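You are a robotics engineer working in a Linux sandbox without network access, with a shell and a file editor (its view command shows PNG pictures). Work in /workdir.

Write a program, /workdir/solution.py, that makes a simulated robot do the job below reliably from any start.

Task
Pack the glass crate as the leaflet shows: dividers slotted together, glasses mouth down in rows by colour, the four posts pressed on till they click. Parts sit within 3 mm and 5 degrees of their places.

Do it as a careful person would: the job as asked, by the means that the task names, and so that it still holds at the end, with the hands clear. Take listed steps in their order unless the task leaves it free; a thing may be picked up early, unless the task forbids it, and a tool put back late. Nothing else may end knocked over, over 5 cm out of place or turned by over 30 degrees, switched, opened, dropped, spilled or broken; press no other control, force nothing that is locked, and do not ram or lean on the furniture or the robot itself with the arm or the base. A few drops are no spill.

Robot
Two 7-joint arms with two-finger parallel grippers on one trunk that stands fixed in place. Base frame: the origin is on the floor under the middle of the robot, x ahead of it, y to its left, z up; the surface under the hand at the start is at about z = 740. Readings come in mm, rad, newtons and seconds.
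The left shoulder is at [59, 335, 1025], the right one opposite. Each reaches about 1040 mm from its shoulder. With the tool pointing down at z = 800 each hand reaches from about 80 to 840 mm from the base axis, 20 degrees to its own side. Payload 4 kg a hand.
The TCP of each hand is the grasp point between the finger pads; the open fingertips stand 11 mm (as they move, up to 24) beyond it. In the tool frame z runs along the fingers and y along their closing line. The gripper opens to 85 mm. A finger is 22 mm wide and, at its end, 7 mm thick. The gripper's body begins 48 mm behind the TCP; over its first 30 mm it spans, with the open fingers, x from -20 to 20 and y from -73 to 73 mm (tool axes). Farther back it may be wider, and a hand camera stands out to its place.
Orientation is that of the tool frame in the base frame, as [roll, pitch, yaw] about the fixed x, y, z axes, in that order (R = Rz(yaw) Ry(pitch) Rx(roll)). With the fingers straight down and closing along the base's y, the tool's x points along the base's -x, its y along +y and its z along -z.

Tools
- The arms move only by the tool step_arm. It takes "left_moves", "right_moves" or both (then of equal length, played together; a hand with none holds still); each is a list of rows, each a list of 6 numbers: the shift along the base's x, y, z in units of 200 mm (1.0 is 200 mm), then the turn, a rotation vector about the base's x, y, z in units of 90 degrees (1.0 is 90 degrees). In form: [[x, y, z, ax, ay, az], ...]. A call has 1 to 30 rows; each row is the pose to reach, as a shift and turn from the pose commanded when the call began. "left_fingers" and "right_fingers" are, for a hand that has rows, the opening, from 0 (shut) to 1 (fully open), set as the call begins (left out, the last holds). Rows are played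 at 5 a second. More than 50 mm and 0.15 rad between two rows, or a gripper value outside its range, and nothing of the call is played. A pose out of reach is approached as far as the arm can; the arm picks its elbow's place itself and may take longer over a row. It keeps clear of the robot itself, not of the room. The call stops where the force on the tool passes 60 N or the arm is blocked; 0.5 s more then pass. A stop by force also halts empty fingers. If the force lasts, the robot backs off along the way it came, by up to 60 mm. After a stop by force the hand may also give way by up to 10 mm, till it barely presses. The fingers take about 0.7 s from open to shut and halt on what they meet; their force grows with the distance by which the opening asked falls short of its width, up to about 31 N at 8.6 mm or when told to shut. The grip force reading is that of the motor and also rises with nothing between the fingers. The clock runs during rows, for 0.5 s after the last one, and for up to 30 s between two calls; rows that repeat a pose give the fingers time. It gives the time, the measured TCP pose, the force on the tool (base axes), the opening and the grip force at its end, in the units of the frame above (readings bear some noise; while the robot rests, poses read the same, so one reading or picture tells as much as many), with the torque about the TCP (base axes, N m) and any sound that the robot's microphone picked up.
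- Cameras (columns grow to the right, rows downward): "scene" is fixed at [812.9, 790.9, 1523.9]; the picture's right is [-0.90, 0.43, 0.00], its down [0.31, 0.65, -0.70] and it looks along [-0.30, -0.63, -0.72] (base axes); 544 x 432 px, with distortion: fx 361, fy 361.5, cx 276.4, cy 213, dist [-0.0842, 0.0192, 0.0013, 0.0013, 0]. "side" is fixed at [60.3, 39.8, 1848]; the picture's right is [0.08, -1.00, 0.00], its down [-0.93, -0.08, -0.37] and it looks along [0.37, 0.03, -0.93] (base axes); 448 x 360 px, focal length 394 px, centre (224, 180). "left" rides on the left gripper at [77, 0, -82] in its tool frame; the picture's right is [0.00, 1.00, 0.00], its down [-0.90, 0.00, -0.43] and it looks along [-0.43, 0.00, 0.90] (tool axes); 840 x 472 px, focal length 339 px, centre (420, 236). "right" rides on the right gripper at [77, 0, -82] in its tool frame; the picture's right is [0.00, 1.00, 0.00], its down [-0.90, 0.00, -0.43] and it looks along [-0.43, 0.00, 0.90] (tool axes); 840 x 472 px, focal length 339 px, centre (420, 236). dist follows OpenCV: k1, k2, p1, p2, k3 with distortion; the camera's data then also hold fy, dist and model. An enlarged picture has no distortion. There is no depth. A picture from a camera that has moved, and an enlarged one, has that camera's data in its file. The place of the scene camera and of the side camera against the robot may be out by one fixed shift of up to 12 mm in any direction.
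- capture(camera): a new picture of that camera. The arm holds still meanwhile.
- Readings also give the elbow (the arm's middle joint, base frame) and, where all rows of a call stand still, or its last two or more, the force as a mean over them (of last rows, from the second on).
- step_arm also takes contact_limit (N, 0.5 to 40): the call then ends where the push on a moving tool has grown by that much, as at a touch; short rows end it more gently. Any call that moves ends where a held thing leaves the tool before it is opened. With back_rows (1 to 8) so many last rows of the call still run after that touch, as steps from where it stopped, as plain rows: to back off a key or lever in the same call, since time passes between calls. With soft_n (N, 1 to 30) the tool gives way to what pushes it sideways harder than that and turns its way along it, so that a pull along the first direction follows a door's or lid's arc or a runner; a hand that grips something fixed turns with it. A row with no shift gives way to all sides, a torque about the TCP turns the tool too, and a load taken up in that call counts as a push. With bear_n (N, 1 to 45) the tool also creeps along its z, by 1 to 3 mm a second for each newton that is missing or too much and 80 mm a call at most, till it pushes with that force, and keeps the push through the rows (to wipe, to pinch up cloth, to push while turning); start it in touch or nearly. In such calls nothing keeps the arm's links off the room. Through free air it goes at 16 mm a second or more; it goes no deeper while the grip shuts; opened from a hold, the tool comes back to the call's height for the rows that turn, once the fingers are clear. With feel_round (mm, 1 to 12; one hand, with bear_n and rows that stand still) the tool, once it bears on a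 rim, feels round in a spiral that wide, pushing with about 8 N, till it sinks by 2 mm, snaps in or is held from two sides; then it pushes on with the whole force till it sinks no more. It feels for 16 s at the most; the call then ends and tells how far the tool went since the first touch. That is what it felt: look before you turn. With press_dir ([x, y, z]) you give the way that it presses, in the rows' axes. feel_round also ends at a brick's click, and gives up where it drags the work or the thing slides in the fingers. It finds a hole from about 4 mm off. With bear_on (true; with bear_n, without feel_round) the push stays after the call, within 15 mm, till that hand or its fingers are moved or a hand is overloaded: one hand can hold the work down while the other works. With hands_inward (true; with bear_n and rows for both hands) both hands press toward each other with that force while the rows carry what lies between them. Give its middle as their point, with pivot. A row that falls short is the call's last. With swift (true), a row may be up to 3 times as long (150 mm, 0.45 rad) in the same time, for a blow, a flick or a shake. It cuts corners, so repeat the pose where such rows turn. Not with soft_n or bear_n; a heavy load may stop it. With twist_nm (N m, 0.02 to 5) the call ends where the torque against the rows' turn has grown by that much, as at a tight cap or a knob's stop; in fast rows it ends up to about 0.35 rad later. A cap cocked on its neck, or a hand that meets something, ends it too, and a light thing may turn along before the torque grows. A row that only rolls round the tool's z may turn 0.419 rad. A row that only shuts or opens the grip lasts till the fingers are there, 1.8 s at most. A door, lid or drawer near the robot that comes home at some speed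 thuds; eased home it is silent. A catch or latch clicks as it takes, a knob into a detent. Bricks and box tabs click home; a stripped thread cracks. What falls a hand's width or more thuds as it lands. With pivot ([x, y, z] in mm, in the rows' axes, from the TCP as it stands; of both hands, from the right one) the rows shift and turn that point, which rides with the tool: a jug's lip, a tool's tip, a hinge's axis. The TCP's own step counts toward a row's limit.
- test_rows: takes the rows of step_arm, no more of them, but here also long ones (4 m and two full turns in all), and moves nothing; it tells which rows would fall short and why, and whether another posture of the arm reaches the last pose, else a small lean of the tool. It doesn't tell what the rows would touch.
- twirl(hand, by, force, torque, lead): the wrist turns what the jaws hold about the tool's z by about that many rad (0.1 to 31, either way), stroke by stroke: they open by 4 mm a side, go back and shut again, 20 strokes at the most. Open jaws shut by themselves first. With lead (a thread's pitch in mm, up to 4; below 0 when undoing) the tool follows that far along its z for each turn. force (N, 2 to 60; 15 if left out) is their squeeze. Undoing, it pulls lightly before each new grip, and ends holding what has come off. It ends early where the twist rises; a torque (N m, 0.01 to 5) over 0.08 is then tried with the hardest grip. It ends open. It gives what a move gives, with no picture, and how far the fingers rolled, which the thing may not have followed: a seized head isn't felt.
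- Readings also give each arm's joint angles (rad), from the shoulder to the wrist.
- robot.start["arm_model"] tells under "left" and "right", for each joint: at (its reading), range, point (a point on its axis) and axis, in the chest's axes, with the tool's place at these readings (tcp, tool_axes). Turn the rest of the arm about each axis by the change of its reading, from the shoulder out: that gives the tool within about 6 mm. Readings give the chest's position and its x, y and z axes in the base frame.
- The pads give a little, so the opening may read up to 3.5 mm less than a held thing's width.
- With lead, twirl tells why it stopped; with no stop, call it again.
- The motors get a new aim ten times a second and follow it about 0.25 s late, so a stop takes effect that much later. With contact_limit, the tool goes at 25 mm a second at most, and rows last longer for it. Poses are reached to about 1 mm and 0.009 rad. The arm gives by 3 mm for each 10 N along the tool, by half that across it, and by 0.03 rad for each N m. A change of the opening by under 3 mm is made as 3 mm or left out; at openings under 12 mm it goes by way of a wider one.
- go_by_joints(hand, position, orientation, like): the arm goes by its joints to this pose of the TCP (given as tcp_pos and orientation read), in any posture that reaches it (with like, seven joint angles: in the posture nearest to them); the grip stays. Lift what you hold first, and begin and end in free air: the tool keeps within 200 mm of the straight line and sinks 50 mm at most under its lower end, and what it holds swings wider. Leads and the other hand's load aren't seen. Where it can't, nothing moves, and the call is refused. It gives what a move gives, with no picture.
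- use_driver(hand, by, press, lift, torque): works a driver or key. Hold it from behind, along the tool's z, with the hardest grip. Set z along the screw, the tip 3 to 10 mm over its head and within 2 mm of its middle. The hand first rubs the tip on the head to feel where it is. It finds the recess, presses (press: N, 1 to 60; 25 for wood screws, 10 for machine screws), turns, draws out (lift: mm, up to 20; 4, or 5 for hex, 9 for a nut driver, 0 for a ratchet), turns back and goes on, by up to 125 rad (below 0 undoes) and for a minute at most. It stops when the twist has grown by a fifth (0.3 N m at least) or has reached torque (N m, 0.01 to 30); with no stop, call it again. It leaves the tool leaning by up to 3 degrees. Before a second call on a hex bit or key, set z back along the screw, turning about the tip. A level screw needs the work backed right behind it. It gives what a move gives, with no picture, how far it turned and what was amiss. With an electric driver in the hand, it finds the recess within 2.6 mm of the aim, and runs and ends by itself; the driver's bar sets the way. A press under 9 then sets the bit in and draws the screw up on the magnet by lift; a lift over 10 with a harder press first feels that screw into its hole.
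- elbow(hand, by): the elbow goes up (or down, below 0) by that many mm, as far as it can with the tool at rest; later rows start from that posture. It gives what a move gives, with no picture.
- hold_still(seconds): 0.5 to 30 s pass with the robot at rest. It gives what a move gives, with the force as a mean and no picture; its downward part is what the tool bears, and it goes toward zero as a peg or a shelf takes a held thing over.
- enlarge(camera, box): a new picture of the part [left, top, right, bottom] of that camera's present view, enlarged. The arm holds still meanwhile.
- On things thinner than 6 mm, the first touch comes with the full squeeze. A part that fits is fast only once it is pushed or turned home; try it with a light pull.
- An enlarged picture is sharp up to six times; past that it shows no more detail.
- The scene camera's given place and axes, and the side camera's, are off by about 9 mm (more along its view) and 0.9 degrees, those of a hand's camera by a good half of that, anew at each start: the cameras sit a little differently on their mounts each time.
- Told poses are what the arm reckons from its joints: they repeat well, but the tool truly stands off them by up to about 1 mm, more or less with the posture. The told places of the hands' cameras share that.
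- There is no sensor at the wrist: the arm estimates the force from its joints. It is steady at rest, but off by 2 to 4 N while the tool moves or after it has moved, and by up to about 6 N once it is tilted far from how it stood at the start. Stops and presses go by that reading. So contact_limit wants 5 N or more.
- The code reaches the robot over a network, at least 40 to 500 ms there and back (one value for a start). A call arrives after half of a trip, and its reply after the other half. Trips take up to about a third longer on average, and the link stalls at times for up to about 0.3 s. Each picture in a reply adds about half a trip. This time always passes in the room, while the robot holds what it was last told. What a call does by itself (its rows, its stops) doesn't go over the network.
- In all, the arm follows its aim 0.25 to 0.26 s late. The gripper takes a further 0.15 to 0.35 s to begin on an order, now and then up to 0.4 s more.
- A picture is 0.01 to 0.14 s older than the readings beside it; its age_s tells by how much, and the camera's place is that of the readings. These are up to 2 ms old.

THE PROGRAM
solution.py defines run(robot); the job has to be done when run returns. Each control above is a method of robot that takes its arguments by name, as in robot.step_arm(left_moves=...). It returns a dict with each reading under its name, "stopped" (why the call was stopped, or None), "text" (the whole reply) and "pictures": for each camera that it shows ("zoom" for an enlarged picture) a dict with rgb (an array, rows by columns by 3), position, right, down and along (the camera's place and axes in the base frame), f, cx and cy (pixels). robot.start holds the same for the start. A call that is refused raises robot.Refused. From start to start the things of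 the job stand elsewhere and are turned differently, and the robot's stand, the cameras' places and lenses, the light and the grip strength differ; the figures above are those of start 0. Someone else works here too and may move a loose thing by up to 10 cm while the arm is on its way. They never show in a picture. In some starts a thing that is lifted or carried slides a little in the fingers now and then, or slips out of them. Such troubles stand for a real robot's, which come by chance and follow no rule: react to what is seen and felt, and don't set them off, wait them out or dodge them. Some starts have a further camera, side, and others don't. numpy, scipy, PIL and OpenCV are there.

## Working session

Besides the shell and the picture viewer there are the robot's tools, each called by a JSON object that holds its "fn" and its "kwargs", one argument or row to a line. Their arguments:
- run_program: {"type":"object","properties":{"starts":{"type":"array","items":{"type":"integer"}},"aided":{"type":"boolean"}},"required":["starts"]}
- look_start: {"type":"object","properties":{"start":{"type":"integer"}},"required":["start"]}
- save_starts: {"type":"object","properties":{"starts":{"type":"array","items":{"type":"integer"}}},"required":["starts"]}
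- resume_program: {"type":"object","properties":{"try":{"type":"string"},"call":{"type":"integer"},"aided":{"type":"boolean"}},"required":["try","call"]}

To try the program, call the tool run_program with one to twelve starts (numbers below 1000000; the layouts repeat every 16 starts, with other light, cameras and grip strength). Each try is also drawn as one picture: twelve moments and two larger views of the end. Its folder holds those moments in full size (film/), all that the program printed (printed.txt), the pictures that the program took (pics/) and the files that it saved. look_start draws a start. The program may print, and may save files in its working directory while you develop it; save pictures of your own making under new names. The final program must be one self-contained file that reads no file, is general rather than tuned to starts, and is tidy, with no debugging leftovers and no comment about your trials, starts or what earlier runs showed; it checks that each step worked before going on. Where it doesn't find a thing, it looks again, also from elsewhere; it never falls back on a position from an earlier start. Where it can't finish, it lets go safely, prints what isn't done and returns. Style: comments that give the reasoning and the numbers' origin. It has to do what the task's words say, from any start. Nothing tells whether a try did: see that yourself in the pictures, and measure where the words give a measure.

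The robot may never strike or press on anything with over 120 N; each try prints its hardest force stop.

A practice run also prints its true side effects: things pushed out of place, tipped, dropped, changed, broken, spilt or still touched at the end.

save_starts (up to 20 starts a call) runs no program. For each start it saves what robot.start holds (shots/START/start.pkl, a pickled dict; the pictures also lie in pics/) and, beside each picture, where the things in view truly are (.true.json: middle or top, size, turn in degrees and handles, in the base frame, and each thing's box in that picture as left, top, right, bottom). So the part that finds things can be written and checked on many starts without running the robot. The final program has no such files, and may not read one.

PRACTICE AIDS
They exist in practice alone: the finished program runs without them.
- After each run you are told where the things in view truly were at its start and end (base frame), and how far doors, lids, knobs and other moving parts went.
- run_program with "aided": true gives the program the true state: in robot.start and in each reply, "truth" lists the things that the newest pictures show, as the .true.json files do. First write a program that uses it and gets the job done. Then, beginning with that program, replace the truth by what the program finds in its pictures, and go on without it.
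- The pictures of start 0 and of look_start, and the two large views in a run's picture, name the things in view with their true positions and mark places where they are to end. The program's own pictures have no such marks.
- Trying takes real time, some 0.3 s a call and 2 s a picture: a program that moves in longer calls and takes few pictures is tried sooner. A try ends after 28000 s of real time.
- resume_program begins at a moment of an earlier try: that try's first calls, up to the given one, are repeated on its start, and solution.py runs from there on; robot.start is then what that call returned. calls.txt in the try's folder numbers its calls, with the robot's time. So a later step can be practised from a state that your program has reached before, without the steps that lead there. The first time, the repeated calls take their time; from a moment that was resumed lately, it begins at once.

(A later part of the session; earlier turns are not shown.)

```bash
cd /workdir && cat dev/p3_crate.py dev/p4_parts.py
```

```text
# ---------------------------------------------------------------------------
# The crate, and setting the hand cameras right by it and by the fingers
#
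# A crate's pose is (x, y, yaw, z of its foot). In its own frame the label is on
# the wall at -y. Its measures were taken from close pictures.
# ---------------------------------------------------------------------------
WALL_INNER, WALL_OUTER, WALL_TOP = 95.1, 103.6, 46.3
BOSS_AT, BOSS_RADIUS, BOSS_TOP, PEG_TOP = 105.8, 12.0, 46.4, 57.0
FLOOR, GUIDE_AT, CELL_PITCH = 6.7, 32.0, 64.0


def crate_shape():
    """The rim, the guide ribs beside each divider, and the corner bosses with their pegs."""
    corner = np.array([BOSS_AT, BOSS_AT, 0.0])
    side = [line((-88, y, WALL_TOP), (88, y, WALL_TOP), 30) for y in (WALL_INNER, WALL_OUTER)]
    side += [arc(corner + BOSS_TOP * UP, BOSS_RADIUS, np.linspace(-60, 150, 18)),
             arc(corner + PEG_TOP * UP, 3.3, np.arange(0, 360, 60))]
    for x in (-GUIDE_AT - 5.4, -GUIDE_AT + 5.4, GUIDE_AT - 5.4, GUIDE_AT + 5.4):
        side.append(line((x, WALL_INNER - 3.5, WALL_TOP), (x, WALL_INNER - 1.0, WALL_TOP), 3))
    return np.concatenate([placed(np.concatenate(side), turn_z(a), 0.0) for a in (0, 90, 180, 270)])


CRATE_EDGES = crate_shape()


def in_crate(crate, point):
    """A point of the crate's frame, in the base frame."""
    return np.asarray(point, float) @ turn_z(crate[2]).T + [crate[0], crate[1], crate[3]]


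def crate_edges(crate, view=None):
    return placed(CRATE_EDGES, turn_z(crate[2]), [crate[0], crate[1], crate[3]])


def plan_points(centre, yaw, half, step, z):
    """A square of level points about `centre`, indexed along the turned x, then y."""
    a, b = np.meshgrid(*(np.arange(-half, half + s / 2, s) for s in np.broadcast_to(step, 2)), indexing="ij")
    return np.stack([a, b, 0 * a], axis=-1) @ turn_z(yaw).T + [centre[0], centre[1], z]


def search_crate(view, centre, span, foot):
    """The likeliest crate within `span` of `centre`, at any yaw, by its square rim: a band
    that is brighter than the inside next to it and has some edge outside."""
    step = 1.5
    inner, outer = int(round(WALL_INNER / step)), int(round(WALL_OUTER / step))
    best = (-1.0, None)
    for yaw in np.arange(-45.0, 45.0, 1.5):
        points = plan_points(centre, yaw, span + 110, step, foot + WALL_TOP)
        uv = view.project(points)
        plan, seen = pick(view.channel("lab"), uv), view.sees(uv)
        total = 0.0
        for axis in (0, 1):
            rise = np.gradient(plan, axis=axis)
            length = (113, 1) if axis == 0 else (1, 113)      # 170 mm of a wall

            def along_wall(strength):
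                return cv2.blur(np.where(seen, strength / (strength + 1.5), 0.15), length)

            any_edge = along_wall(np.linalg.norm(rise, axis=-1))
            for way in (1, -1):
                brighter = along_wall(np.maximum(way * rise[..., 0], 0.0))
                total = total + np.sqrt(np.maximum(np.roll(brighter, -way * inner, axis)
                                                   * np.roll(any_edge, -way * outer, axis), 0))
        total, points = total[outer:-outer, outer:-outer], points[outer:-outer, outer:-outer]
        at = np.unravel_index(total.argmax(), total.shape)
        if total[at] > best[0]:
            best = (total[at], np.array([points[at][0], points[at][1], yaw, foot]))
    return best[1]


def fit_crate(view, guess, span=6.0):
    """The crate's pose from one picture, within `span` of a guess. A groove halves the rim, so
    a fit 4 mm off can look fair: the guess stands unless the search finds clearly better."""
    shifts = grid((span, 1.0), (span, 1.0), (0, 1))
    best = (-1.0, guess)
    for turn in (0.0, -0.8, 0.8, -1.6, 1.6):
        turned = guess + [0, 0, turn, 0]
        scores = view.score_shifts(crate_edges(turned), "lab", shifts)
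        if scores.max() > best[0]:
            best = (scores.max(), turned + np.insert(shifts[scores.argmax()], 2, 0.0))
    near, far = (fit_edges([view], crate_edges, start, (2, 2, 1, 0.7), reaches=(3, 2.5, 2)) for start in (guess, best[1]))
    return far if far[1] > near[1] + 0.04 else near


def fit_peg(view, crate, corner):
    """Where the peg at this corner (crate frame) is, from its own edges and its boss's."""
    peg = np.concatenate([arc(BOSS_TOP * UP, BOSS_RADIUS, np.arange(0, 360, 8)),
                          arc(PEG_TOP * UP, 3.3, np.arange(0, 360, 20))])
    rim = CRATE_EDGES[np.linalg.norm(CRATE_EDGES[:, 0, :2] - corner[:2], axis=1) < 60]
    edges = placed(np.concatenate([placed(peg, np.eye(3), corner * [1, 1, 0]), rim]),
                   turn_z(crate[2]), in_crate(crate, (0, 0, 0)))
    shifts = grid((6, 0.5), (6, 0.5), (0, 1))
    start = shifts[view.score_shifts(edges, "lab", shifts).argmax(), :2]
    shift, share = fit_edges([view], lambda x, _: placed(edges, np.eye(3), np.r_[x, 0]), start, (1, 1), reaches=(3, 2))
    return in_crate(crate, corner) + np.r_[shift, 0], share


def label_redness(view, crate):
    """How much redder the middle of the wall at -y is than its sides, or None if that wall
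    isn't in view. The label is 90 by 24 mm, and half of it is white letters."""
    if unit(view.eye - in_crate(crate, (0, -100, 22))) @ heading(crate[2] - 90) < np.sin(np.radians(20)):
        return None
    redness = []
    for xs in (np.arange(-43, 44, 2), np.r_[-80:-54:2, 56:81:2]):
        uv = view.project(in_crate(crate, box_corners(xs, [-99.5], np.arange(12, 31, 2))))
        if view.sees(uv).mean() < 0.6:
            return None
        redness.append(pick(view.channel("hue"), uv)[view.sees(uv), 0, 0])
    return np.percentile(redness[0], 75) - np.median(redness[1])


def finger_shape():
    """The edges of the fully open pads, tool frame. Each has a light strip on the side that
    faces the camera, between black rubber and the black finger: it shows on any background."""
    x, face, inner, outer, back, tip = 10.55, 42.4, 44.3, 49.5, -25.8, 10.8
    finger = np.concatenate([
        line((x, inner, back + 2), (x, inner, tip - 6), 14, (0, 1, 0)),
        line((x, outer, back + 2), (x, outer, tip - 14), 12, (0, -1, 0)),
        line((x, inner + 1, back), (x, outer - 1, back), 6, (0, 0, 1)),
        line((-x, face, back + 6), (-x, face, tip - 6), 10),
        line((-6, face, tip), (6, face, tip), 6),
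        line((x - 1.4, inner + 0.5, tip - 0.6), (x - 1.4, outer - 1, tip - 0.6), 6)])
    return np.concatenate([finger, finger * [1, -1, 1]])


FINGER_EDGES = finger_shape()


def finger_edges(view):
    return placed(FINGER_EDGES, view.axes, view.tcp)


MOUNT_SPREAD = (8, 8, 12, 0.6, 0.6, 0.6)


def mount_by_fingers(views):
    """The camera's mount from where the open fingers show in its pictures. The mount is
    good to about 5 mm across the view and 12 mm along it, so the search spans 3 times that."""
    for view in views:
        view.remount(np.zeros(6))
        view.unveil()
    shift = np.zeros(3)
    for shifts, blur in ((grid((16, 1.0), (16, 1.0), (36, 3.0)), 2.0),
                         (grid((1.5, 0.3), (1.5, 0.3), (4, 1.0)), 1.0)):
        shifts = shift + shifts @ CAMERA_AXES
        scores = sum(view.score_shifts(finger_edges(view), "lab", -shifts @ view.axes.T, blur)
                     for view in views)
        shift = shifts[scores.argmax()]

    def model(mount, view):
        view.remount(mount)
        return finger_edges(view)

    return fit_edges(views, model, np.r_[shift, 0, 0, 0], MOUNT_SPREAD)


def mount_by_crate(views, mount, crate):
    """The mount and the crate together. Pictures from different sides part the camera's errors
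    from the crate's place, and the fingers give the camera's height."""
    def model(numbers, view):
        view.remount(numbers[:6])
        return crate_edges(numbers[6:])

    numbers, share = fit_edges(views, model, np.r_[mount, crate], (0.7, 0.7, 0.4, 0.3, 0.3, 0.3, 5, 5, 2, 0.7),
                               reaches=(6, 4, 3, 2, 2))
    return numbers[:6], numbers[6:], share


# ---------------------------------------------------------------------------
# The parts: their shapes, and finding them
#
# A part's own z is up when it is packed, and its origin the middle of its foot.
# The measures were taken from close pictures.
# ---------------------------------------------------------------------------
TRAY = TABLE + 8.0          # the floor of both trays
RED = 33.0                  # hue: posts measure 45 and more, the pink tray and orange glasses up to 27
TABLE_HUE = np.array([13.0, 16.0])          # grey is near (0, 0)
HUES = {"green": (-22.0, 24.0), "orange": (20.0, 31.0), "blue": (-12.0, -17.0)}
DIVIDER_LENGTH, DIVIDER_THICKNESS, DIVIDER_HEIGHT = 188.0, 4.0, 36.0
GLASS_MOUTH, GLASS_BASE, GLASS_RIM_AT, GLASS_HEIGHT = 27.0, 21.2, 64.5, 66.0    # radii, heights
POST_RADIUS, POST_BODY, PIN_RADIUS, POST_HEIGHT = 11.0, 33.0, 4.9, 41.0


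def cone_outline(eye, low, high, count):
    """The outline of a cone about z between two (height, radius) rings, as seen from `eye`:
    its two sides, and each ring where a face that is seen meets one that isn't."""
    slope = (high[1] - low[1]) / (high[0] - low[0])
    facing = (low[1] + slope * (eye[2] - low[0])) / max(np.hypot(eye[0], eye[1]), 1e-6)
    half = np.degrees(np.arccos(np.clip(facing, -1, 1)))     # of the mantle that is seen
    parts = []
    for angle in bearing(eye) + np.array([-half, half]):
        out = heading(angle)
        side = line(low[1] * out + low[0] * UP, high[1] * out + high[0] * UP, count + 2, -out)[1:-1]
        side[:, 1] *= abs(facing) < 1
        parts.append(side)
    angles = np.linspace(0, 360, 2 * count, endpoint=False)
    on_seen_mantle = np.abs(wrapped(angles - bearing(eye))) < half
    for (height, radius), end_seen, inward in ((low, eye[2] < low[0], 1), (high, eye[2] > high[0], -1)):
        ring = arc(height * UP, radius, angles, 1.0)
        ring[:, 2, 2] = inward
        ring[:, 1] *= (on_seen_mantle != end_seen)[:, None]
        parts.append(ring)
    return np.concatenate(parts)


def unsigned(edges):
    return edges * np.array([1.0, 1.0, 0.0])[:, None]


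def glass_base_shape(eye):
    """The thick base shows as a strongly coloured disc, whatever lies behind it."""
    return arc(GLASS_RIM_AT * UP, GLASS_BASE, np.arange(0, 360, 7.5))


def glass_shape(eye):
    """The outline. From above the whole base shows, with its inner face; from below the whole mouth."""
    outline = unsigned(cone_outline(eye, (0.0, GLASS_MOUTH), (GLASS_RIM_AT, GLASS_BASE), 16)[:-32])
    base, inner = glass_base_shape(eye), arc(58.0 * UP, 18.25, np.arange(0, 360, 15))
    if eye[2] < GLASS_HEIGHT:
        base[base[:, 0, :2] @ eye[:2] < 0, 1] = inner[:, 1] = 0
    if eye[2] < 0:
        outline[-32:] = arc(0 * UP, GLASS_MOUTH, np.linspace(0, 360, 32, endpoint=False))
    return np.concatenate([base, inner, outline])


def post_shape(eye):
    """The body and the pin on top of it, whose last mm is bevelled."""
    body = cone_outline(eye, (0.0, POST_RADIUS), (POST_BODY, POST_RADIUS), 12)
    pin = cone_outline(eye, (POST_BODY, PIN_RADIUS), (POST_HEIGHT - 1.0, PIN_RADIUS), 6)
    for edges, radius, low, high in ((pin, POST_RADIUS, 0.0, POST_BODY), (body, PIN_RADIUS, POST_BODY, POST_HEIGHT)):
        # Where one lies before or behind the other there is red on both sides.
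        ray = edges[:, None, 0] + unit(eye - edges[:, None, 0]) * np.arange(-44.0, 45.0)[:, None]
        inside = (np.hypot(ray[..., 0], ray[..., 1]) < radius) & (ray[..., 2] > low) & (ray[..., 2] < high)
        edges[inside.any(axis=1), 1] = 0
    return np.concatenate([body, pin])


def post_top_shape(eye):
    """From above, the top's whole rim shows too, and tells how far off the post is."""
    return np.concatenate([post_shape(eye), arc(POST_BODY * UP, POST_RADIUS, bearing(eye) + np.arange(-100, 101, 8)),
                           arc(POST_HEIGHT * UP, PIN_RADIUS - 1.0, np.arange(0, 360, 30))])


def divider_shape(eye):
    """The outline, and the edge between face and long side where that side is well in view."""
    x, y, z = DIVIDER_LENGTH / 2, DIVIDER_THICKNESS / 2, DIVIDER_HEIGHT
    near = np.copysign(y, eye[1])
    upper, lower = (z, 0.0) if eye[2] > z / 2 else (0.0, z)
    over = abs(eye[2] - z / 2) - z / 2              # above 0 a long side is seen
    face = np.concatenate([line((4 - x, near, lower), (x - 4, near, lower), 20)]
                          + [line((end, rim, 4), (end, rim, z - 4), 6)
                             for end in (-x, x) for rim in [-near if eye[0] / end > 1 else near]])
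    face[:, 1] *= abs(eye[1]) > 0.08 * np.linalg.norm(eye)
    side = np.concatenate([line((2 - x, near, upper), (x - 2, near, upper), 40)]
                          + [line((end, -1, upper), (end, 1, upper), 6) for end in (-x, x)])
    side[:, 1] *= over > 0.7 * abs(eye[1])
    rim = -near if over > 0 else near
    return np.concatenate([line((2 - x, rim, upper), (x - 2, rim, upper), 40), side, face])


def slot_shape(eye):
    """The sides of the two slots, which reach halfway down from a white divider's top."""
    near = np.copysign(DIVIDER_THICKNESS / 2, eye[1])
    return np.concatenate([line((x + side, near, 20), (x + side, near, 32), 5)
                           for x in (-GUIDE_AT, GUIDE_AT) for side in (-2.3, 2.3)])


class Part:
    """A divider, glass or post: what it is, and its origin and axes in some frame."""

    def __init__(self, kind, colour, origin, axes):
        self.kind, self.colour = kind, colour
        self.origin, self.axes = np.array(origin, float), axes
        self.share = 0.0

    def at(self, point):
        return self.origin + np.asarray(point, float) @ self.axes.T

    def moved(self, origin, axes=None):
        return Part(self.kind, self.colour, origin, self.axes if axes is None else axes)

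    @property
    def name(self):
        return f"{self.colour} {self.kind}"

    @property
    def middle(self):
        return self.at(UP * {"divider": DIVIDER_HEIGHT, "glass": GLASS_HEIGHT, "post": POST_BODY}[self.kind] / 2)

    @property
    def lean(self):
        return angle_between(self.axes[:, 2], UP)

    def edges(self, view, shape=None):
        shape = shape or {"divider": divider_shape, "glass": glass_shape, "post": post_shape}[self.kind]
        return placed(shape((view.eye - self.origin) @ self.axes), self.axes, self.origin)

    def skin(self):
        """Points of its surface, some 6 mm apart, to keep a hand clear of."""
        if self.kind == "divider":
            return self.at(box_corners(np.linspace(-94, 94, 32), (-2, 2), np.linspace(0, DIVIDER_HEIGHT, 5)))
        if self.kind == "glass":
            rings = [(h, np.interp(h, (0, GLASS_RIM_AT), (GLASS_MOUTH, GLASS_BASE))) for h in (0, 22, 44, 55, 66)] + [(66, 11)]
        else:
            rings = [(h, POST_RADIUS) for h in (0, 8, 16, 24, 32)] + [(0, 5), (41, PIN_RADIUS)]
        return self.at(np.concatenate([arc(h * UP, r, np.arange(0, 360, 20))[:, 0] for h, r in rings]))

    def within(self, origin, axes):
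        """The same part, told in the frame that has this origin and these axes."""
        return self.moved((self.origin - origin) @ axes, axes.T @ self.axes)

    def out_of(self, origin, axes):
        return self.moved(origin + axes @ self.origin, axes @ self.axes)

    def sought(self, view, shifts, turns, frame=np.eye(3), shape=None, channel="lab"):
        """The best of these shifts and turns, for a start too far off for `fitted`."""
        best = (-1.0, self)
        for turn in turns:
            turned = self.nudged(np.r_[0, 0, 0, turn], frame)
            edges = turned.edges(view, shape)
            scores = view.score_shifts(unsigned(edges) if channel == "lab" else edges, channel, shifts @ frame.T)
            if scores.max() > best[0]:
                best = (scores.max(), turned.moved(turned.origin + frame @ shifts[scores.argmax()]))
        return best[1]

    def nudged(self, numbers, frame):
        """Shifted, and turned about its middle, by six numbers in the axes of `frame`."""
        turn = turned_by(frame @ numbers[3:])
        return self.moved(self.middle + frame @ numbers[:3] + turn @ (self.origin - self.middle), turn @ self.axes)

    def fitted(self, views, spread, frame=np.eye(3), shape=None, reaches=(4, 3, 2, 2)):
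        """The part moved onto the pictures' edges; its `share` tells how well it lies on them."""
        numbers, share = fit_edges(views, lambda x, view: unsigned(self.nudged(x, frame).edges(view, shape)),
                                   np.zeros(6), spread, reaches=reaches)
        part = self.nudged(numbers, frame)
        part.share = share
        return part


def lying_axes(angle):
    """Of a post on its side, with its pin toward this angle."""
    return turn_z(angle) @ turn_y(90.0)


def peaks(score, floor, spacing):
    """The indices of the local highs of a map that are above `floor`, best first."""
    highs = cv2.dilate(score, cv2.getStructuringElement(cv2.MORPH_ELLIPSE, (2 * spacing + 1,) * 2))
    found = np.argwhere((score >= highs) & (score > floor))
    return [tuple(i) for i in found[np.argsort(-score[tuple(found.T)])]]


def median_at(views, points, channel):
    """The median colour at these points over the pictures that show them."""
    seen = np.concatenate([pick(view.channel(channel), uv)[:, 0][view.sees(uv)]
                           for view in views for uv in [view.project(points)]])
    return np.median(seen, axis=0) if len(seen) else np.zeros(seen.shape[1])


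def glass_colour(views, glass):
    """By the picture with the strongest hue, as glare whitens the base."""
    points = glass.at(arc(GLASS_HEIGHT * UP, 13.0, np.arange(0, 360, 30))[:, 0])
    hue = max((median_at([view], points, "hue") for view in views), key=np.linalg.norm)
    name = min(HUES, key=lambda n: np.linalg.norm(hue - HUES[n]))
    return name if np.linalg.norm(hue - HUES[name]) < 0.7 * np.linalg.norm(HUES[name]) else None


def on_best_floor(views, glass):
    """The glass fitted on the table and on a tray, whichever is better. A lower one looks
    the same farther along the line of sight."""
    top = glass.at([GLASS_RIM_AT * UP])
    ray = sum((view.sees(view.project(top)) + 0.01) * unit(top[0] - view.eye) for view in views)
    return max((glass.moved(glass.origin + ray * (foot - glass.origin[2]) / ray[2])
                .fitted(views, (3, 3, 0.1, 0.01, 0.01, 0.01), reaches=(5, 3, 2, 2)) for foot in (TABLE, TRAY)),
               key=lambda fit: fit.share)


def find_glasses(views, centre, span, feet=(TABLE, TRAY)):
    """Upturned glasses by the ring of their base, which is a circle in a level plan."""
    step, angles = 1.5, np.radians(np.arange(0, 360, 15))
    ring = np.stack([np.cos(angles), np.sin(angles)], axis=1)
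    candidates = []
    for foot in feet:
        points = plan_points(centre, 0.0, span + 25, step, foot + GLASS_RIM_AT)
        total, count = 0.0, 0.0
        for view in views:
            uv = view.project(points)
            plan, seen = cv2.GaussianBlur(pick(view.channel("lab"), uv), (0, 0), 0.7), view.sees(uv)
            dx, dy = np.gradient(plan, axis=(0, 1))
            for c, s in ring[:len(ring) // 2].astype(np.float32):
                # An edge along the ring counts for it, one across it against.
                rise = np.linalg.norm(c * dx + s * dy, axis=-1) - np.linalg.norm(c * dy - s * dx, axis=-1)
                rise = np.where(seen, rise / (np.abs(rise) + 1.5), 0)
                for way in (1, -1):
                    shift = tuple(np.round(-way * GLASS_BASE / step * np.array([c, s])).astype(int))
                    total = total + np.roll(rise, shift, (0, 1))
                    count = count + np.roll(seen, shift, (0, 1))
        inner = (slice(16, -16),) * 2
        score = (total / np.maximum(count + 0.15 * len(ring), len(ring)))[inner].astype(np.float32)
        candidates += [(score[i], points[inner][i] - GLASS_RIM_AT * UP) for i in peaks(score, 0.45, 8)[:30]]
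    glasses = []
    for score, origin in sorted(candidates, key=lambda c: -c[0]):
        if all(apart(origin, other.origin) > 44 for other in glasses):
            glass = Part("glass", None, origin, np.eye(3))
            glass = glass.fitted(views, (3, 3, 2, 0.01, 0.01, 0.01), shape=glass_base_shape, reaches=(3, 2))
            glass.colour = glass_colour(views, glass)
            if glass.colour and glass.share > 0.6:
                glass = on_best_floor(views, glass)
                glass.score = score  #D
                # A mouth, seen from one side only, can pass for a base; it has no outline.
                if glass.share > 0.36:
                    glasses.append(glass)
    return glasses


class Tray:
    """The pink tray that the dividers stand on, as the rectangle round what is pink."""

    def __init__(self, views, centre, span):
        points = plan_points(centre, 0.0, span, 2.0, TRAY + 2)
        pink = share_of_views(views, points, lambda hue: (hue[..., 0] > hue[..., 1] + 7) & (hue[..., 0] < RED))
        pink = (pink > 0.5).astype(np.uint8)
        for step, size in ((cv2.MORPH_OPEN, 3), (cv2.MORPH_CLOSE, 9), (cv2.MORPH_OPEN, 15)):
            pink = cv2.morphologyEx(pink, step, np.ones((size, size)))
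        patches, labels, sizes, _ = cv2.connectedComponentsWithStats(pink)
        if patches < 2:
            raise Setback("the dividers' tray wasn't found")
        patch = points[labels == 1 + sizes[1:, cv2.CC_STAT_AREA].argmax()]
        middle, size, yaw = cv2.minAreaRect(patch[:, :2].astype(np.float32))
        self.origin, self.axes = np.r_[middle, TRAY], turn_z(wrapped(yaw, 90))
        self.half = np.array(size if abs(wrapped(yaw, 180)) < 45 else size[::-1]) / 2

    def floor_at(self, place):
        inside = np.abs((place - self.origin) @ self.axes)[:2] < self.half
        return TRAY if inside.all() else TABLE

    def skin(self):
        """Its rim, 6 mm over its floor, and the leaflet's stand, which leans away behind it."""
        x, y = self.half - 1.5
        rim = [box_corners((-x, x), np.arange(-y, y, 5), [6]), box_corners(np.arange(-x, x, 5), (-y, y), [6])]
        leaflet = [box_corners([x + 0.3 * z], np.arange(-y - 100, y + 100, 20), [z]) for z in range(20, 260, 20)]
        return self.origin + np.concatenate(rim + leaflet) @ self.axes.T


def share_of_views(views, points, test, least=1):
    """For each point, the share of the pictures that show it, counted as no fewer than `least`,
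    whose hue there passes the test."""
    passed, count = 0.0, 0.0
    for view in views:
        uv = view.project(points)
        passed, count = passed + view.sees(uv) * test(pick(view.channel("hue"), uv)), count + view.sees(uv)
    return (passed / np.maximum(count, least)).astype(np.float32)


def divider_colour(views, divider):
    """White is over 1.2 times as light as the picture's median, and black under 0.9 times even
    in glare; the middle one of the pictures counts."""
    face = divider.at(box_corners(np.arange(-60, 61, 8), [0], (12, 20, 28)))
    lightness = [median_at([view], face, "lab")[0] / np.median(view.channel("lab")[view.clear > 0, 0])
                 for view in views if view.sees(view.project(face)).mean() > 0.3]
    divider.light = lightness  #D
    return "black" if np.median(lightness or [0]) < 1.0 else "white"


def find_dividers(views, centre, span, yaws, floor_at):
    """Upright dividers. From any side a divider is a band that is less red than the tray or
    table before its foot and beyond its top; a shadow is as red as they are."""
    step, candidates = 1.5, []
    for yaw, foot in itertools.product(yaws, (TABLE, TRAY)):
        across = heading(yaw + 90)
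        points = plan_points(centre, yaw, span + 95, (4 * step, step), foot)
        total, count = 0.0, 0.0
        for view in views:
            toward = np.sign((view.eye - points) @ across)[..., None] * across
            uvs = [view.project(points + offset) for offset in
                   (14 * UP, 33 * UP, DIVIDER_HEIGHT * UP - 5.5 * toward, 5.5 * toward)]
            low, high, beyond, before = (pick(view.channel("lab"), uv)[..., 1] for uv in uvs)
            seen = view.sees(uvs[2]) & view.sees(uvs[3])
            contrast = np.minimum(before - low, beyond - high) / np.maximum(np.maximum(before, beyond), 10)
            total, count = total + seen * np.clip(contrast, -0.1, 0.5), count + seen
        score = cv2.blur((total / np.maximum(count, 1.5)).astype(np.float32), (1, int(DIVIDER_LENGTH / step / 4)),
                         borderType=cv2.BORDER_CONSTANT)
        candidates += [(score[i], points[i], yaw) for i in peaks(score, 0.25, 6)[:8] if floor_at(points[i]) == foot]
    dividers = []
    for score, origin, yaw in sorted(candidates, key=lambda c: -c[0]):
        if all(abs((origin - other.origin) @ other.axes[:, 1]) > 20 or apart(origin, other.origin) > 190 for other in dividers):
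            divider = Part("divider", None, origin, turn_z(yaw))
            divider = divider.fitted(views, (4, 1.5, 0.5, 0.01, 0.01, 1.5), divider.axes)
            divider.colour = divider_colour(views, divider)
            divider.score = score  #D
            dividers.append(divider)
    return [divider for divider in dividers if divider.share > 0.45]


def post_gap(a, b):
    """The distance between the axes of two posts' bodies; at 22 mm they touch side to side."""
    along = np.linspace(POST_RADIUS - 2, POST_BODY - POST_RADIUS + 2, 5)[:, None] * UP
    return np.linalg.norm(a.at(along)[:, None] - b.at(along), axis=-1).min()


def post_scores(views, post, shifts=np.zeros((1, 3))):
    """Edges of hue tell a post from shadows and rims; edges of any kind hold where glare pales it."""
    return np.mean([view.score_shifts(edges, channel, shifts) for view in views for outline in [post.edges(view)]
                    for edges, channel in ((outline, "hue"), (unsigned(outline), "lab"))], axis=0)


def settled_post(views, post):
    """The post fitted on its floor, with the pin at the end where it fits better."""
    if post.lean < 45:
        return post.fitted(views, (2, 2, 0.5, 0.01, 0.01, 0.01), reaches=(3, 2))
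    ends = []
    for way in (post, post.nudged(np.array([0, 0, 0, 0, 0, 180.0]), np.eye(3))):
        shifts = grid((1, 1), (1, 1), (8, 1)) @ way.axes.T * [1, 1, 0]
        way = way.moved(way.origin + shifts[post_scores(views, way, shifts).argmax()])
        ends.append(way.fitted(views, (2, 2, 0.5, 0.5, 0.5, 8), reaches=(3, 2, 2)))
    return max(ends, key=lambda end: end.share + post_scores(views, end)[0])


def find_posts(views, centre, span, floor_at):
    """Posts, lying or standing. Only places near something red can hold one."""
    points = plan_points(centre, 0.0, span, 2.0, TRAY + POST_RADIUS - 2)
    red = cv2.blur(share_of_views(views, points, lambda hue: hue[..., 0] > RED), (7, 7)) > 0.28
    patches, labels = cv2.connectedComponents(cv2.dilate(red.astype(np.uint8), np.ones((5, 5))))
    candidates = []
    for patch in range(1, patches):
        places = points[labels == patch]
        places[:, 2] = [floor_at(place) for place in places]
        middle = places.mean(axis=0)
        poses = [Part("post", "red", middle, np.eye(3))]
        poses += [Part("post", "red", middle + POST_RADIUS * UP - POST_BODY / 2 * heading(a), lying_axes(a))
                  for a in np.arange(0, 360, 12)]
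        for pose in poses:
            scores = post_scores(views, pose, places - middle)
            for i in np.argsort(-scores)[:len(places) // 40]:
                candidates.append((scores[i], pose.moved(pose.origin + places[i] - middle)))
    tried = []
    for score, post in sorted(candidates, key=lambda c: -c[0]):
        if score > 0.35 and all(post_gap(post, other) > 18 for other in tried):
            post = settled_post(views, post)
            post.score = post_scores(views, post)[0]  #D
            tried.append(post)
    # Posts score 0.6 and more, red print on the leaflet up to 0.45.
    return [post for post in tried if post_scores(views, post)[0] > 0.52]
```

```bash
cd /workdir && cat dev/p5_strays.py dev/p6_hand.py
```

```text
# ---------------------------------------------------------------------------
# Finding parts that have fallen, and may lie in any way
# ---------------------------------------------------------------------------
FREE_POSE = (4, 4, 4, 8, 8, 8)
LOWEST, HIGHEST = TABLE - 3.0, TABLE + 115.0        # a part may lie on the packed crate


def axes_about(z):
    """Axes with this z; their y is level."""
    y = unit(np.cross(UP, z)) if abs(z[2]) < 0.9999 else heading(90)
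    return np.stack([np.cross(y, z), y, z], axis=1)


def all_directions(count):
    heights = np.linspace(1, -1, count)
    return [np.sqrt(1 - z * z) * heading(137.5 * n) + z * UP for n, z in enumerate(heights)]


def support(views, edges_in, shifts=np.zeros((1, 3)), blur=1.0):
    """How well all pictures bear out the edges that edges_in(view) gives, for each shift."""
    return np.mean([view.score_shifts(unsigned(edges_in(view)), "lab", shifts, blur) for view in views], axis=0)


def merit(views, part):
    """Of a fitted part, 0 to 2."""
    return part.share + support(views, part.edges)[0]


def showing(views, place):
    """The pictures that have this place well inside their frame."""
    return [view for view in views if np.all(np.abs(view.project(place) - view.middle) < view.middle - 15)]


def has_colour(hue, colour):
    """What lies behind a glass tints it; all that, in light and shade, lies between grey and the table's hue."""
    if colour == "red":
        return hue[..., 0] > RED
    plain = np.clip(hue @ TABLE_HUE / (TABLE_HUE @ TABLE_HUE), 0, 1)[..., None] * TABLE_HUE
    return ((np.linalg.norm(hue - HUES[colour], axis=-1) < 0.78 * np.linalg.norm(HUES[colour]))
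            & (np.linalg.norm(hue - plain, axis=-1) > 7))


def coloured_lumps(views, centre, span, colour, size):
    """The middles of lumps of about this size that have the colour in all pictures of them."""
    step = size / 7
    layers = []
    heights = np.arange(TABLE + step / 2, HIGHEST, step)
    for z in heights:
        points = plan_points(centre, 0.0, span, step, z)
        layers.append(share_of_views(views, points, lambda hue: has_colour(hue, colour), 2) > 0.7)
    filled = uniform_filter(np.float32(layers), 7, mode="constant")
    return [np.r_[points[i][:2], heights[filled[:, i[0], i[1]].argmax()]] for i in peaks(filled.max(axis=0), 0.25, 4)[:4]]


def find_fallen_round(views, centre, span, kind, colour):
    """Glasses or posts: each lump of their colour is tried with its axis every 17 degrees."""
    size = 2 * GLASS_BASE if kind == "glass" else 2 * POST_RADIUS
    shifts = grid(*[(size / 4, size / 12)] * 3)
    found = []
    for lump in coloured_lumps(views, centre, span, colour, size):
        near, starts = showing(views, lump), []
        for direction in all_directions(140):
            part = Part(kind, colour, lump, axes_about(direction))
            part.origin += lump - part.middle
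            scores = support(near, part.edges, shifts, 2.0)
            starts.append((scores.max(), part.moved(part.origin + shifts[scores.argmax()])))
        starts = [part for _, part in sorted(starts, key=lambda start: -start[0])[:5]]
        starts += [part.nudged(np.array([0, 0, 0, 0, 180.0, 0]), part.axes) for part in starts[:2]]
        fits = [part.fitted(near, FREE_POSE, reaches=(8, 6, 4, 3, 2, 2)) for part in starts] if len(near) > 1 else []
        best = max(fits, key=lambda fit: merit(near, fit), default=None)
        # True ones have a merit of 1.3 (glass) and 1.6 (post) or more; lumps of other things less.
        if best and merit(near, best) > (1.15 if kind == "glass" else 1.52):
            best.axes = axes_about(best.axes[:, 2]) if best.lean > 5 else np.eye(3)
            found.append(best)
    return found


def straight_edges(view):
    """The rays to both ends of each long straight edge that has something grey at its side."""
    lab = view.channel("lab")
    plain = np.uint8(np.clip(2.5 * lab[..., 0], 0, 255)), np.uint8(np.clip(60 + 3 * lab[..., 1], 0, 255))
    found = [cv2.createLineSegmentDetector().detect(image)[0] for image in plain]
    ends = np.concatenate([np.zeros((0, 1, 4))] + [lines for lines in found if lines is not None]).reshape(-1, 2, 2) + 0.5
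    ends = ends[np.linalg.norm(ends[:, 1] - ends[:, 0], axis=1) > 45]
    middles, across = ends.mean(axis=1)[:, None], unit(ends[:, 1] - ends[:, 0])[:, None, ::-1] * [1, -1]
    beside = middles + across * np.array([[-3.0], [3.0]])
    grey = (np.linalg.norm(pick(view.channel("hue"), beside), axis=-1) < 13) & view.sees(beside)
    ends = ends[grey.any(axis=1)]
    return unit(np.concatenate([(ends - view.middle) / view.focus, np.ones((len(ends), 2, 1))], axis=-1) @ view.to_camera)


def lines_in_space(views, centre, span):
    """Stretches of line over the table that two pictures agree on, by their two ends."""
    rays, lines = [straight_edges(view) for view in views], [np.zeros((0, 2, 3))]
    for a, b in itertools.permutations(range(len(views)), 2):
        # An edge and the eye span a plane; the other picture's rays meet it at the line's ends.
        normals = unit(np.cross(rays[b][:, 0], rays[b][:, 1]))
        steepness = np.einsum("aek,bk->abe", rays[a], normals)
        reach = (normals @ (views[b].eye - views[a].eye))[:, None] / np.where(np.abs(steepness) < 0.1, np.nan, steepness)
        ends = views[a].eye + reach[..., None] * rays[a][:, None]
        along, middle = ends[:, :, 1] - ends[:, :, 0], ends.mean(axis=2)
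        length = np.linalg.norm(along, axis=-1)
        overlap = np.einsum("abk,bk->ab", unit(middle - views[b].eye), unit(rays[b].sum(axis=1)))
        good = ((ends[..., 2].min(axis=-1) > LOWEST) & (ends[..., 2].max(axis=-1) < HIGHEST) & (length > 40)
                & (length < DIVIDER_LENGTH + 6) & (np.abs(along[..., 2]) < 0.5 * length)
                & (np.abs(middle[..., :2] - centre[:2]).max(axis=-1) < span)
                & (overlap > np.einsum("bk,bk->b", rays[b][:, 0], unit(rays[b].sum(axis=1)))))
        lines.append(ends[good])
    return np.concatenate(lines)


def divider_on_line(views, ends):
    """The likeliest divider that has this line for a long edge, and its score."""
    middle, along = ends.mean(axis=0), unit(ends[1] - ends[0])
    frame = axes_about(along)
    edge = line(*ends, 20)
    angles = np.radians(np.arange(0, 360, 4))
    ways = np.cos(angles)[:, None] * frame[:, 0] + np.sin(angles)[:, None] * frame[:, 1]
    ways = ways[middle[2] + DIVIDER_HEIGHT * ways[:, 2] > LOWEST]
    up = ways[support(views, lambda _: edge, DIVIDER_HEIGHT * ways).argmax()]
    divider = Part("divider", None, middle, np.stack([along, np.cross(up, along), up], axis=1))
    shifts = grid((98 - np.linalg.norm(ends[1] - ends[0]) / 2, 1.5)) * along
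    outline = [divider.at(corners) for corners in ([(-94, 0, 4), (-94, 0, 32)], [(94, 0, 4), (94, 0, 32)],
                                                   [(-90, 0, 0), (90, 0, 0)], [(-90, 0, 36), (90, 0, 36)])]
    scores = np.prod([support(views, lambda _: line(*side, 12), shifts, 1.5) for side in outline], axis=0)
    return scores.max(), divider.moved(middle + shifts[scores.argmax()])


def in_crate_wall(crate, part):
    """Whether a part would run through the crate's wall, whose straight edges are like a divider's."""
    x, y, z = np.abs((part.skin() - in_crate(crate, (0, 0, 0))) @ turn_z(crate[2])).T
    return np.mean((np.abs(np.maximum(x, y) - 99) < 7) & (z < WALL_TOP + 2)) > 0.15


def find_fallen_dividers(views, centre, span, crate):
    """Dividers, by long edges that several pictures agree on. The slots tell them from other
    strips, and tell which way up they belong."""
    lines = lines_in_space(views, np.asarray(centre), span)
    starts = [divider_on_line(near, ends) for ends in lines[:800] for near in [showing(views, ends.mean(axis=0))] if len(near) > 1]
    print('lines', len(lines))  #D
    tried, found = [], []
    for _, start in sorted(starts, key=lambda start: -start[0]):
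        near = showing(views, start.middle)
        if (len(tried) < 25 and len(near) > 1 and not in_crate_wall(crate, start)
                and all(np.linalg.norm(start.middle - other) > 6 for other in tried)):
            tried.append(start.middle)
            # Each edge is a pair of lines, 4 mm apart, so there are several fair fits close by.
            fits = [start.nudged(np.array([0, aside, 0, roll, 0, 0.0]), start.axes).fitted(near, FREE_POSE)
                    for aside in (-2, 2) for roll in (-6, 0, 6)]
            divider = max(fits, key=lambda fit: fit.share)
            flipped = divider.nudged(np.array([0, 0, 0, 180.0, 0, 0]), divider.axes)
            flipped.share = divider.share
            slots = [support(near, lambda view: way.edges(view, slot_shape))[0] for way in (divider, flipped)]
            divider.colour = flipped.colour = divider_colour(near, divider)
            divider.slots = flipped.slots = (max(slots), min(slots))  #D
            if abs(slots[0] - slots[1]) > 0.12 and merit(near, divider) > 1.36 and not in_crate_wall(crate, divider):
                found.append(divider if (slots[0] > slots[1]) == (divider.colour == "white") else flipped)
    return found


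# ---------------------------------------------------------------------------
# Moving a hand
# ---------------------------------------------------------------------------
UPPER_ARM, FOREARM = 421.0, 314.0
TRAVEL_HEIGHT = 900.0       # a held glass hangs 64 mm lower and still clears the others
DIVIDER_TRAVEL_HEIGHT = 866.0       # it hangs 45 mm lower and meets nothing over 800 high
PARKED = {"left": np.array([460.0, 420.0, 950.0]), "right": np.array([480.0, -350.0, 950.0])}


class Dropped(Setback):
    """What the hand held has left it, at `place`."""

    def __init__(self, part, place):
        super().__init__(f"the {part.name} slipped out of the fingers")
        self.place = place


class OutOfReach(Setback):
    """The arm couldn't get where it was sent."""


def stand_of(axes):
    """A tool's stand as a yaw about its own axis and a lean (a rotation vector) from straight down."""
    along = axes[:, 2]
    lean = unit(np.cross(along, UP)) * angle_between(along, -UP)
    return bearing(-turned_by(-lean) @ axes[:, 0]), lean


def gentle_shares(rows):
    """How far along a move of this many full rows each row is, with short ones at both ends."""
    pace = np.r_[0.4, np.ones(int(np.ceil(rows)) - 1), 0.7, 0.3] if rows > 1 else np.array([0.6, 0.4])
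    return np.cumsum(pace) / pace.sum()


def hand_boxes(opening):
    """The half of the hand at +y, as boxes (lowest and highest corner) in the tool frame."""
    half, tip = opening / 2, fingertip(opening)
    return np.array([((-11, half, tip - 38), (11, half + 7, tip)),               # pad
                     ((-9, half + 7, tip - 45), (9, half + 14, tip - 10)),       # its back
                     ((-16, half, tip - 60), (16, half + 24, tip - 34)),         # knuckle
                     ((-20, 0, -78), (20, half + 36, tip - 48)),                 # links
                     ((-40, 0, -150), (40, 45, -78)),                            # body
                     ((-57, 0, -125), (-30, 25, -85)),                           # cable box
                     ((55, 0, -170), (103, 48, -82)),                            # camera
                     ((-48, 0, -330), (60, 48, -150))])                          # wrist


def hand_skin(tcp, axes, opening, count=2):
    """For each of the hand's boxes and each side, count x count x count points that span it."""
    boxes, shares = hand_boxes(opening), box_corners(*[np.linspace(0, 1, count)] * 3)
    points = boxes[:, :1] + shares * (boxes[:, 1:] - boxes[:, :1])
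    return np.stack([points, points * [1, -1, 1]], axis=1) @ axes.T + tcp


def hand_clearance(tcp, axes, opening, points, most=15.0):
    """The distance, up to `most`, from the hand to the nearest of these points."""
    boxes = hand_boxes(opening)
    local = (points - tcp) @ axes
    local[:, 1] = np.abs(local[:, 1])
    local = local[np.all((local > boxes.min(axis=(0, 1)) - most) & (local < boxes.max(axis=(0, 1)) + most), axis=1)]
    outside = np.maximum(boxes[:, None, 0] - local, local - boxes[:, None, 1])
    distances = np.linalg.norm(np.maximum(outside, 0), axis=-1) + np.minimum(outside.max(axis=-1), 0)
    return distances.min(initial=most)


class Hand:
    """One arm. Its yaw counts on through the wrist's one turn of travel, whose middle is where
    the camera looks back at the shoulder."""

    def __init__(self, robot, side):
        self.robot, self.side = robot, side
        self.mount = np.zeros(6)
        self.held = None            # the part in the fingers, in the tool's frame
        self.grasp = None           # how it was taken
        self.clicks = 0
        self.yaw = 0.0
        self.read(robot.start)

    def read(self, reply):
        self.reply = reply
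        self.tcp = np.array(reply[self.side + "_tcp_pos"], float)
        self.axes = Rotation.from_euler("xyz", reply[self.side + "_orientation"]).as_matrix()
        self.opening = reply[self.side + "_width"]
        self.force = np.array(reply[self.side + "_force"], float)  #D
        self.joints = reply[self.side + "_joint angles"]
        yaw, self.lean = stand_of(self.axes)
        self.yaw += wrapped(yaw - self.yaw)
        self.clicks += any(line.startswith("heard") and ("snap" in line or "click" in line)
                           for line in reply["text"].splitlines())
        if self.held and (self.opening < self.grasp.width / 2 or "held thing left" in (reply.get("stopped") or "")):
            part, self.held = self.held, None
            raise Dropped(part, self.tcp)
        return reply

    @property
    def carried(self):
        """The held part in the base frame."""
        return self.held.out_of(self.tcp, self.axes)

    @property
    def travel_height(self):
        return DIVIDER_TRAVEL_HEIGHT if self.held and self.held.kind == "divider" else TRAVEL_HEIGHT

    def middle_yaw(self, place):
        return bearing(np.asarray(place) - SHOULDER[self.side]) + 180.0

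    def roll(self, place, yaw):
        """How far the wrist is from the middle of its travel."""
        return wrapped(yaw - self.middle_yaw(place))

    def wrist(self, place, axes):
        """From the shoulder to the wrist joint."""
        return np.asarray(place) - WRIST_BACK * axes[:, 2] - SHOULDER[self.side]

    def strain(self, place, axes):
        """How awkward a pose is: near 0 well inside the arm's range, 1 or more at its limits."""
        reach = self.wrist(place, axes)
        distance = np.linalg.norm(reach)
        if not 250 < distance < UPPER_ARM + FOREARM:
            return 9.0
        out = reach / distance
        foot = (distance ** 2 + UPPER_ARM ** 2 - FOREARM ** 2) / (2 * distance)
        elbow = foot * out + np.sqrt(UPPER_ARM ** 2 - foot ** 2) * unit(UP - out[2] * out)
        bend = angle_between(reach - elbow, axes[:, 2])
        roll = abs(self.roll(place, stand_of(axes)[0]))
        wrist = SHOULDER[self.side] + reach
        # The elbow folds to 243 mm, the wrist bends by 117 degrees and rolls by 175. The trunk
        # keeps it some 60 mm from the base's axis, and a wall stands at the table's right end.
        return max((distance - 660) / 55, (340 - distance) / 65, (bend - 95) / 17, (roll - 120) / 45,
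                   np.sqrt(roll / 1800), (190 - apart(wrist, (0, 0))) / 80, (-500 - wrist[1]) / 70)

    @property
    def wound_up(self):
        """Whether the shoulder or the wrist has gone over into its mirror posture. That reaches
        the same poses, but meets the stops of the rolling joints."""
        return max(np.abs(self.joints[0:5:2])) > 1.5 or self.joints[5] < 0.3

    def unwind(self):
        """Brings the arm, high over its parking place, into the posture with the elbow up and the
        rolling joints amid their travel."""
        home = np.r_[PARKED[self.side][:2], 1090.0]
        with contextlib.suppress(OutOfReach):
            self.rise(home[2])
        try:
            self.read(self.robot.go_by_joints(hand=self.side, position=home.tolist(), orientation=[np.pi, 0.0, 0.0],
                                              like=[0.0, 0.1, 0.0, 1.5, 0.0, 1.5, 0.0]))
        except self.robot.Refused:
            self.go(home, tool_axes(180))
        self.yaw = self.middle_yaw(self.tcp) + self.roll(self.tcp, self.yaw)

    def park(self):
        if self.wound_up:
            self.unwind()
        self.rise()
        if apart(self.tcp, PARKED[self.side]) > 60 or np.linalg.norm(self.lean) > 10:
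            self.go(PARKED[self.side], tool_axes(180))

    def play(self, poses, opening=None, **options):
        """One call of step_arm. The rows are counted from the pose as read, while the robot
        counts from the pose last commanded: that takes out what the last move left over."""
        rows = [[*((place - self.tcp) / 200).tolist(),
                 *(Rotation.from_matrix(axes @ self.axes.T).as_rotvec(degrees=True) / 90).tolist()]
                for place, axes in poses]
        options[self.side + "_moves"] = rows
        if opening is not None:
            options[self.side + "_fingers"] = float(np.clip(opening / FULLY_OPEN, 0, 1))
        try:
            return self.read(self.robot.step_arm(**options))
        except self.robot.Refused as refusal:
            raise Setback(f"a move of the {self.side} arm was refused ({refusal})") from None

    def play_freely(self, poses, opening=None):
        # 22 rows keep a call's turn under half a turn, which a rotation vector can hold.
        for part in np.array_split(np.arange(len(poses)), (len(poses) + 21) // 22):
            reply = self.play([poses[i] for i in part], opening)
            if reply["stopped"] or "out of reach" in reply["text"]:
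                raise OutOfReach(f"the {self.side} arm didn't get there ({reply['stopped'] or 'out of reach'})")

    def path(self, place, axes):
        """Poses from here to there that start and end gently. TCP and wrist go straight, but
        bend outward where the wrist would pass closer to the shoulder than the elbow folds."""
        yaw, lean = stand_of(axes)
        yaw = self.middle_yaw(place) + self.roll(place, yaw)
        nearest = min(300.0, *(np.hypot(*self.wrist(*end)[:2]) for end in ((self.tcp, self.axes), (place, axes))))

        def pose(share):
            turned = turned_by(self.lean + share * (lean - self.lean)) @ tool_axes(self.yaw + share * (yaw - self.yaw))
            point = self.tcp + share * (place - self.tcp)
            out = self.wrist(point, turned) * [1, 1, 0]
            return point + unit(out) * max(0.0, nearest - np.linalg.norm(out)), turned

        shares = np.linspace(0, 1, 41)
        points, stands = map(np.array, zip(*map(pose, shares)))
        # A row may go 50 mm and turn by 8.6 degrees; a load is carried more gently.
        ways = np.linalg.norm(np.diff(points, axis=0), axis=1) / (30.0 if self.held else 45.0)
        turns = np.degrees(Rotation.from_matrix(stands[1:] @ stands[:-1].transpose(0, 2, 1)).magnitude()) / 7.5
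        rows = np.r_[0, np.cumsum(np.maximum(ways, turns) + 1e-6)]
        return [pose(share) for share in np.interp(gentle_shares(rows[-1]) * rows[-1], rows, shares)]

    def go(self, place, axes, opening=None, rest=0):
        """A move through free air."""
        poses = self.path(np.array(place, float), axes)
        self.play_freely(poses + poses[-1:] * rest, opening)

    def pose_at(self, place, axes):
        """Like `go`, and then takes out what is left: moves end up to 1 mm and 0.5 degrees off."""
        self.go(place, axes, rest=2)
        if np.linalg.norm(self.tcp - place) > 0.5:
            self.go(place, axes, rest=1)

    def shift(self, way, step):
        self.play_freely([(self.tcp + share * way, self.axes) for share in gentle_shares(np.linalg.norm(way) / step)])

    def rise(self, height=None):
        way = (height or self.travel_height) - self.tcp[2]
        if way > 1:
            self.shift(way * UP, 30.0 if self.held else 45.0)

    def travel(self, place, axes, opening=None):
        """Up, across and down to `place`."""
        self.rise()
        self.go([place[0], place[1], max(place[2], self.travel_height)], axes, opening)
        self.go(place, axes, rest=2)

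    def feel(self, way, limit=8.0, step=2.5):
        """Goes by `way` and tells whether a touch stopped it. The arm follows 0.25 s late and
        gives 0.3 mm a newton, so each mm of `step` adds up to 4 N to a touch."""
        places = np.linspace(self.tcp, self.tcp + way, int(np.linalg.norm(way) / step) + 2)[1:]
        for part in np.array_split(places, (len(places) + 29) // 30):
            if self.play([(place, self.axes) for place in part], contact_limit=limit)["stopped"]:
                return True
        return False

    def feel_round(self, width, push):
        """Searches in a spiral for the way down, and pushes on when it has found it."""
        self.play([(self.tcp, self.axes)] * 2, bear_n=push, feel_round=width, press_dir=[0.0, 0.0, -1.0])

    def grip(self, opening):
        self.play([(self.tcp, self.axes)] * 2, opening)

    def close_on(self, grasp):
        """Shuts the fingers, and checks by their opening that the part is between them."""
        self.grip(0)
        print('   gripped', self.opening, self.tcp - grasp.tcp, self.force)  #D
        if abs(self.opening - grasp.width) > min(4.0, grasp.width / 2):
            self.grip(grasp.width + grasp.play)
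            raise Setback(f"the fingers didn't close on the {grasp.part.name}")
        self.grasp, self.held = grasp, grasp.part.within(self.tcp, self.axes)
        self.held.origin[1] += grasp.held.middle[1] - self.held.middle[1]      # the fingers centre it

    def let_go(self, wider, away=45.0 * UP):
        """Opens the fingers and leaves the part, which it returns as it was left."""
        part, self.held = self.carried, None
        self.grip(max(self.opening, self.grasp.width) + wider)
        self.shift(away, 15.0)
        return part

    def look(self):
        picture = self.robot.capture(camera=self.side)["pictures"][self.side]
        return View(picture, self.tcp, self.axes, self.opening, self.mount).veil_fingers()

    def look_from(self, eye, axes):
        """Brings the camera to `eye` and takes a picture once the arm is at rest."""
        self.rise()
        self.go(eye - axes @ CAMERA_PLACE, axes, None if self.held else FULLY_OPEN, rest=2)
        view = self.look()
        if self.held:
            view.veil(self.carried.skin())
        return view

    def look_at(self, place, height, yaw, back, obstacles=np.zeros((0, 3))):
        """A picture of a place on the table from about `height` over it and `back` before it,
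        with the yaw and tilt near this one that suit the arm best."""
        options = []
        for turn, tilt, higher in itertools.product(range(-30, 31, 10), (0, -10, 10, -20, 20), (0, 70)):
            eye, axes = np.r_[place[:2], TABLE + height + higher] - back * heading(yaw), tool_axes(yaw + turn, tilt)
            tcp = eye - axes @ CAMERA_PLACE
            options.append((4 * self.strain(tcp, axes) ** 2 + abs(turn) / 60 + abs(tilt) / 30 + higher / 50
                            + 15 - hand_clearance(tcp, axes, FULLY_OPEN, obstacles), (eye, axes)))
        return self.look_from(*cheapest(options))
```

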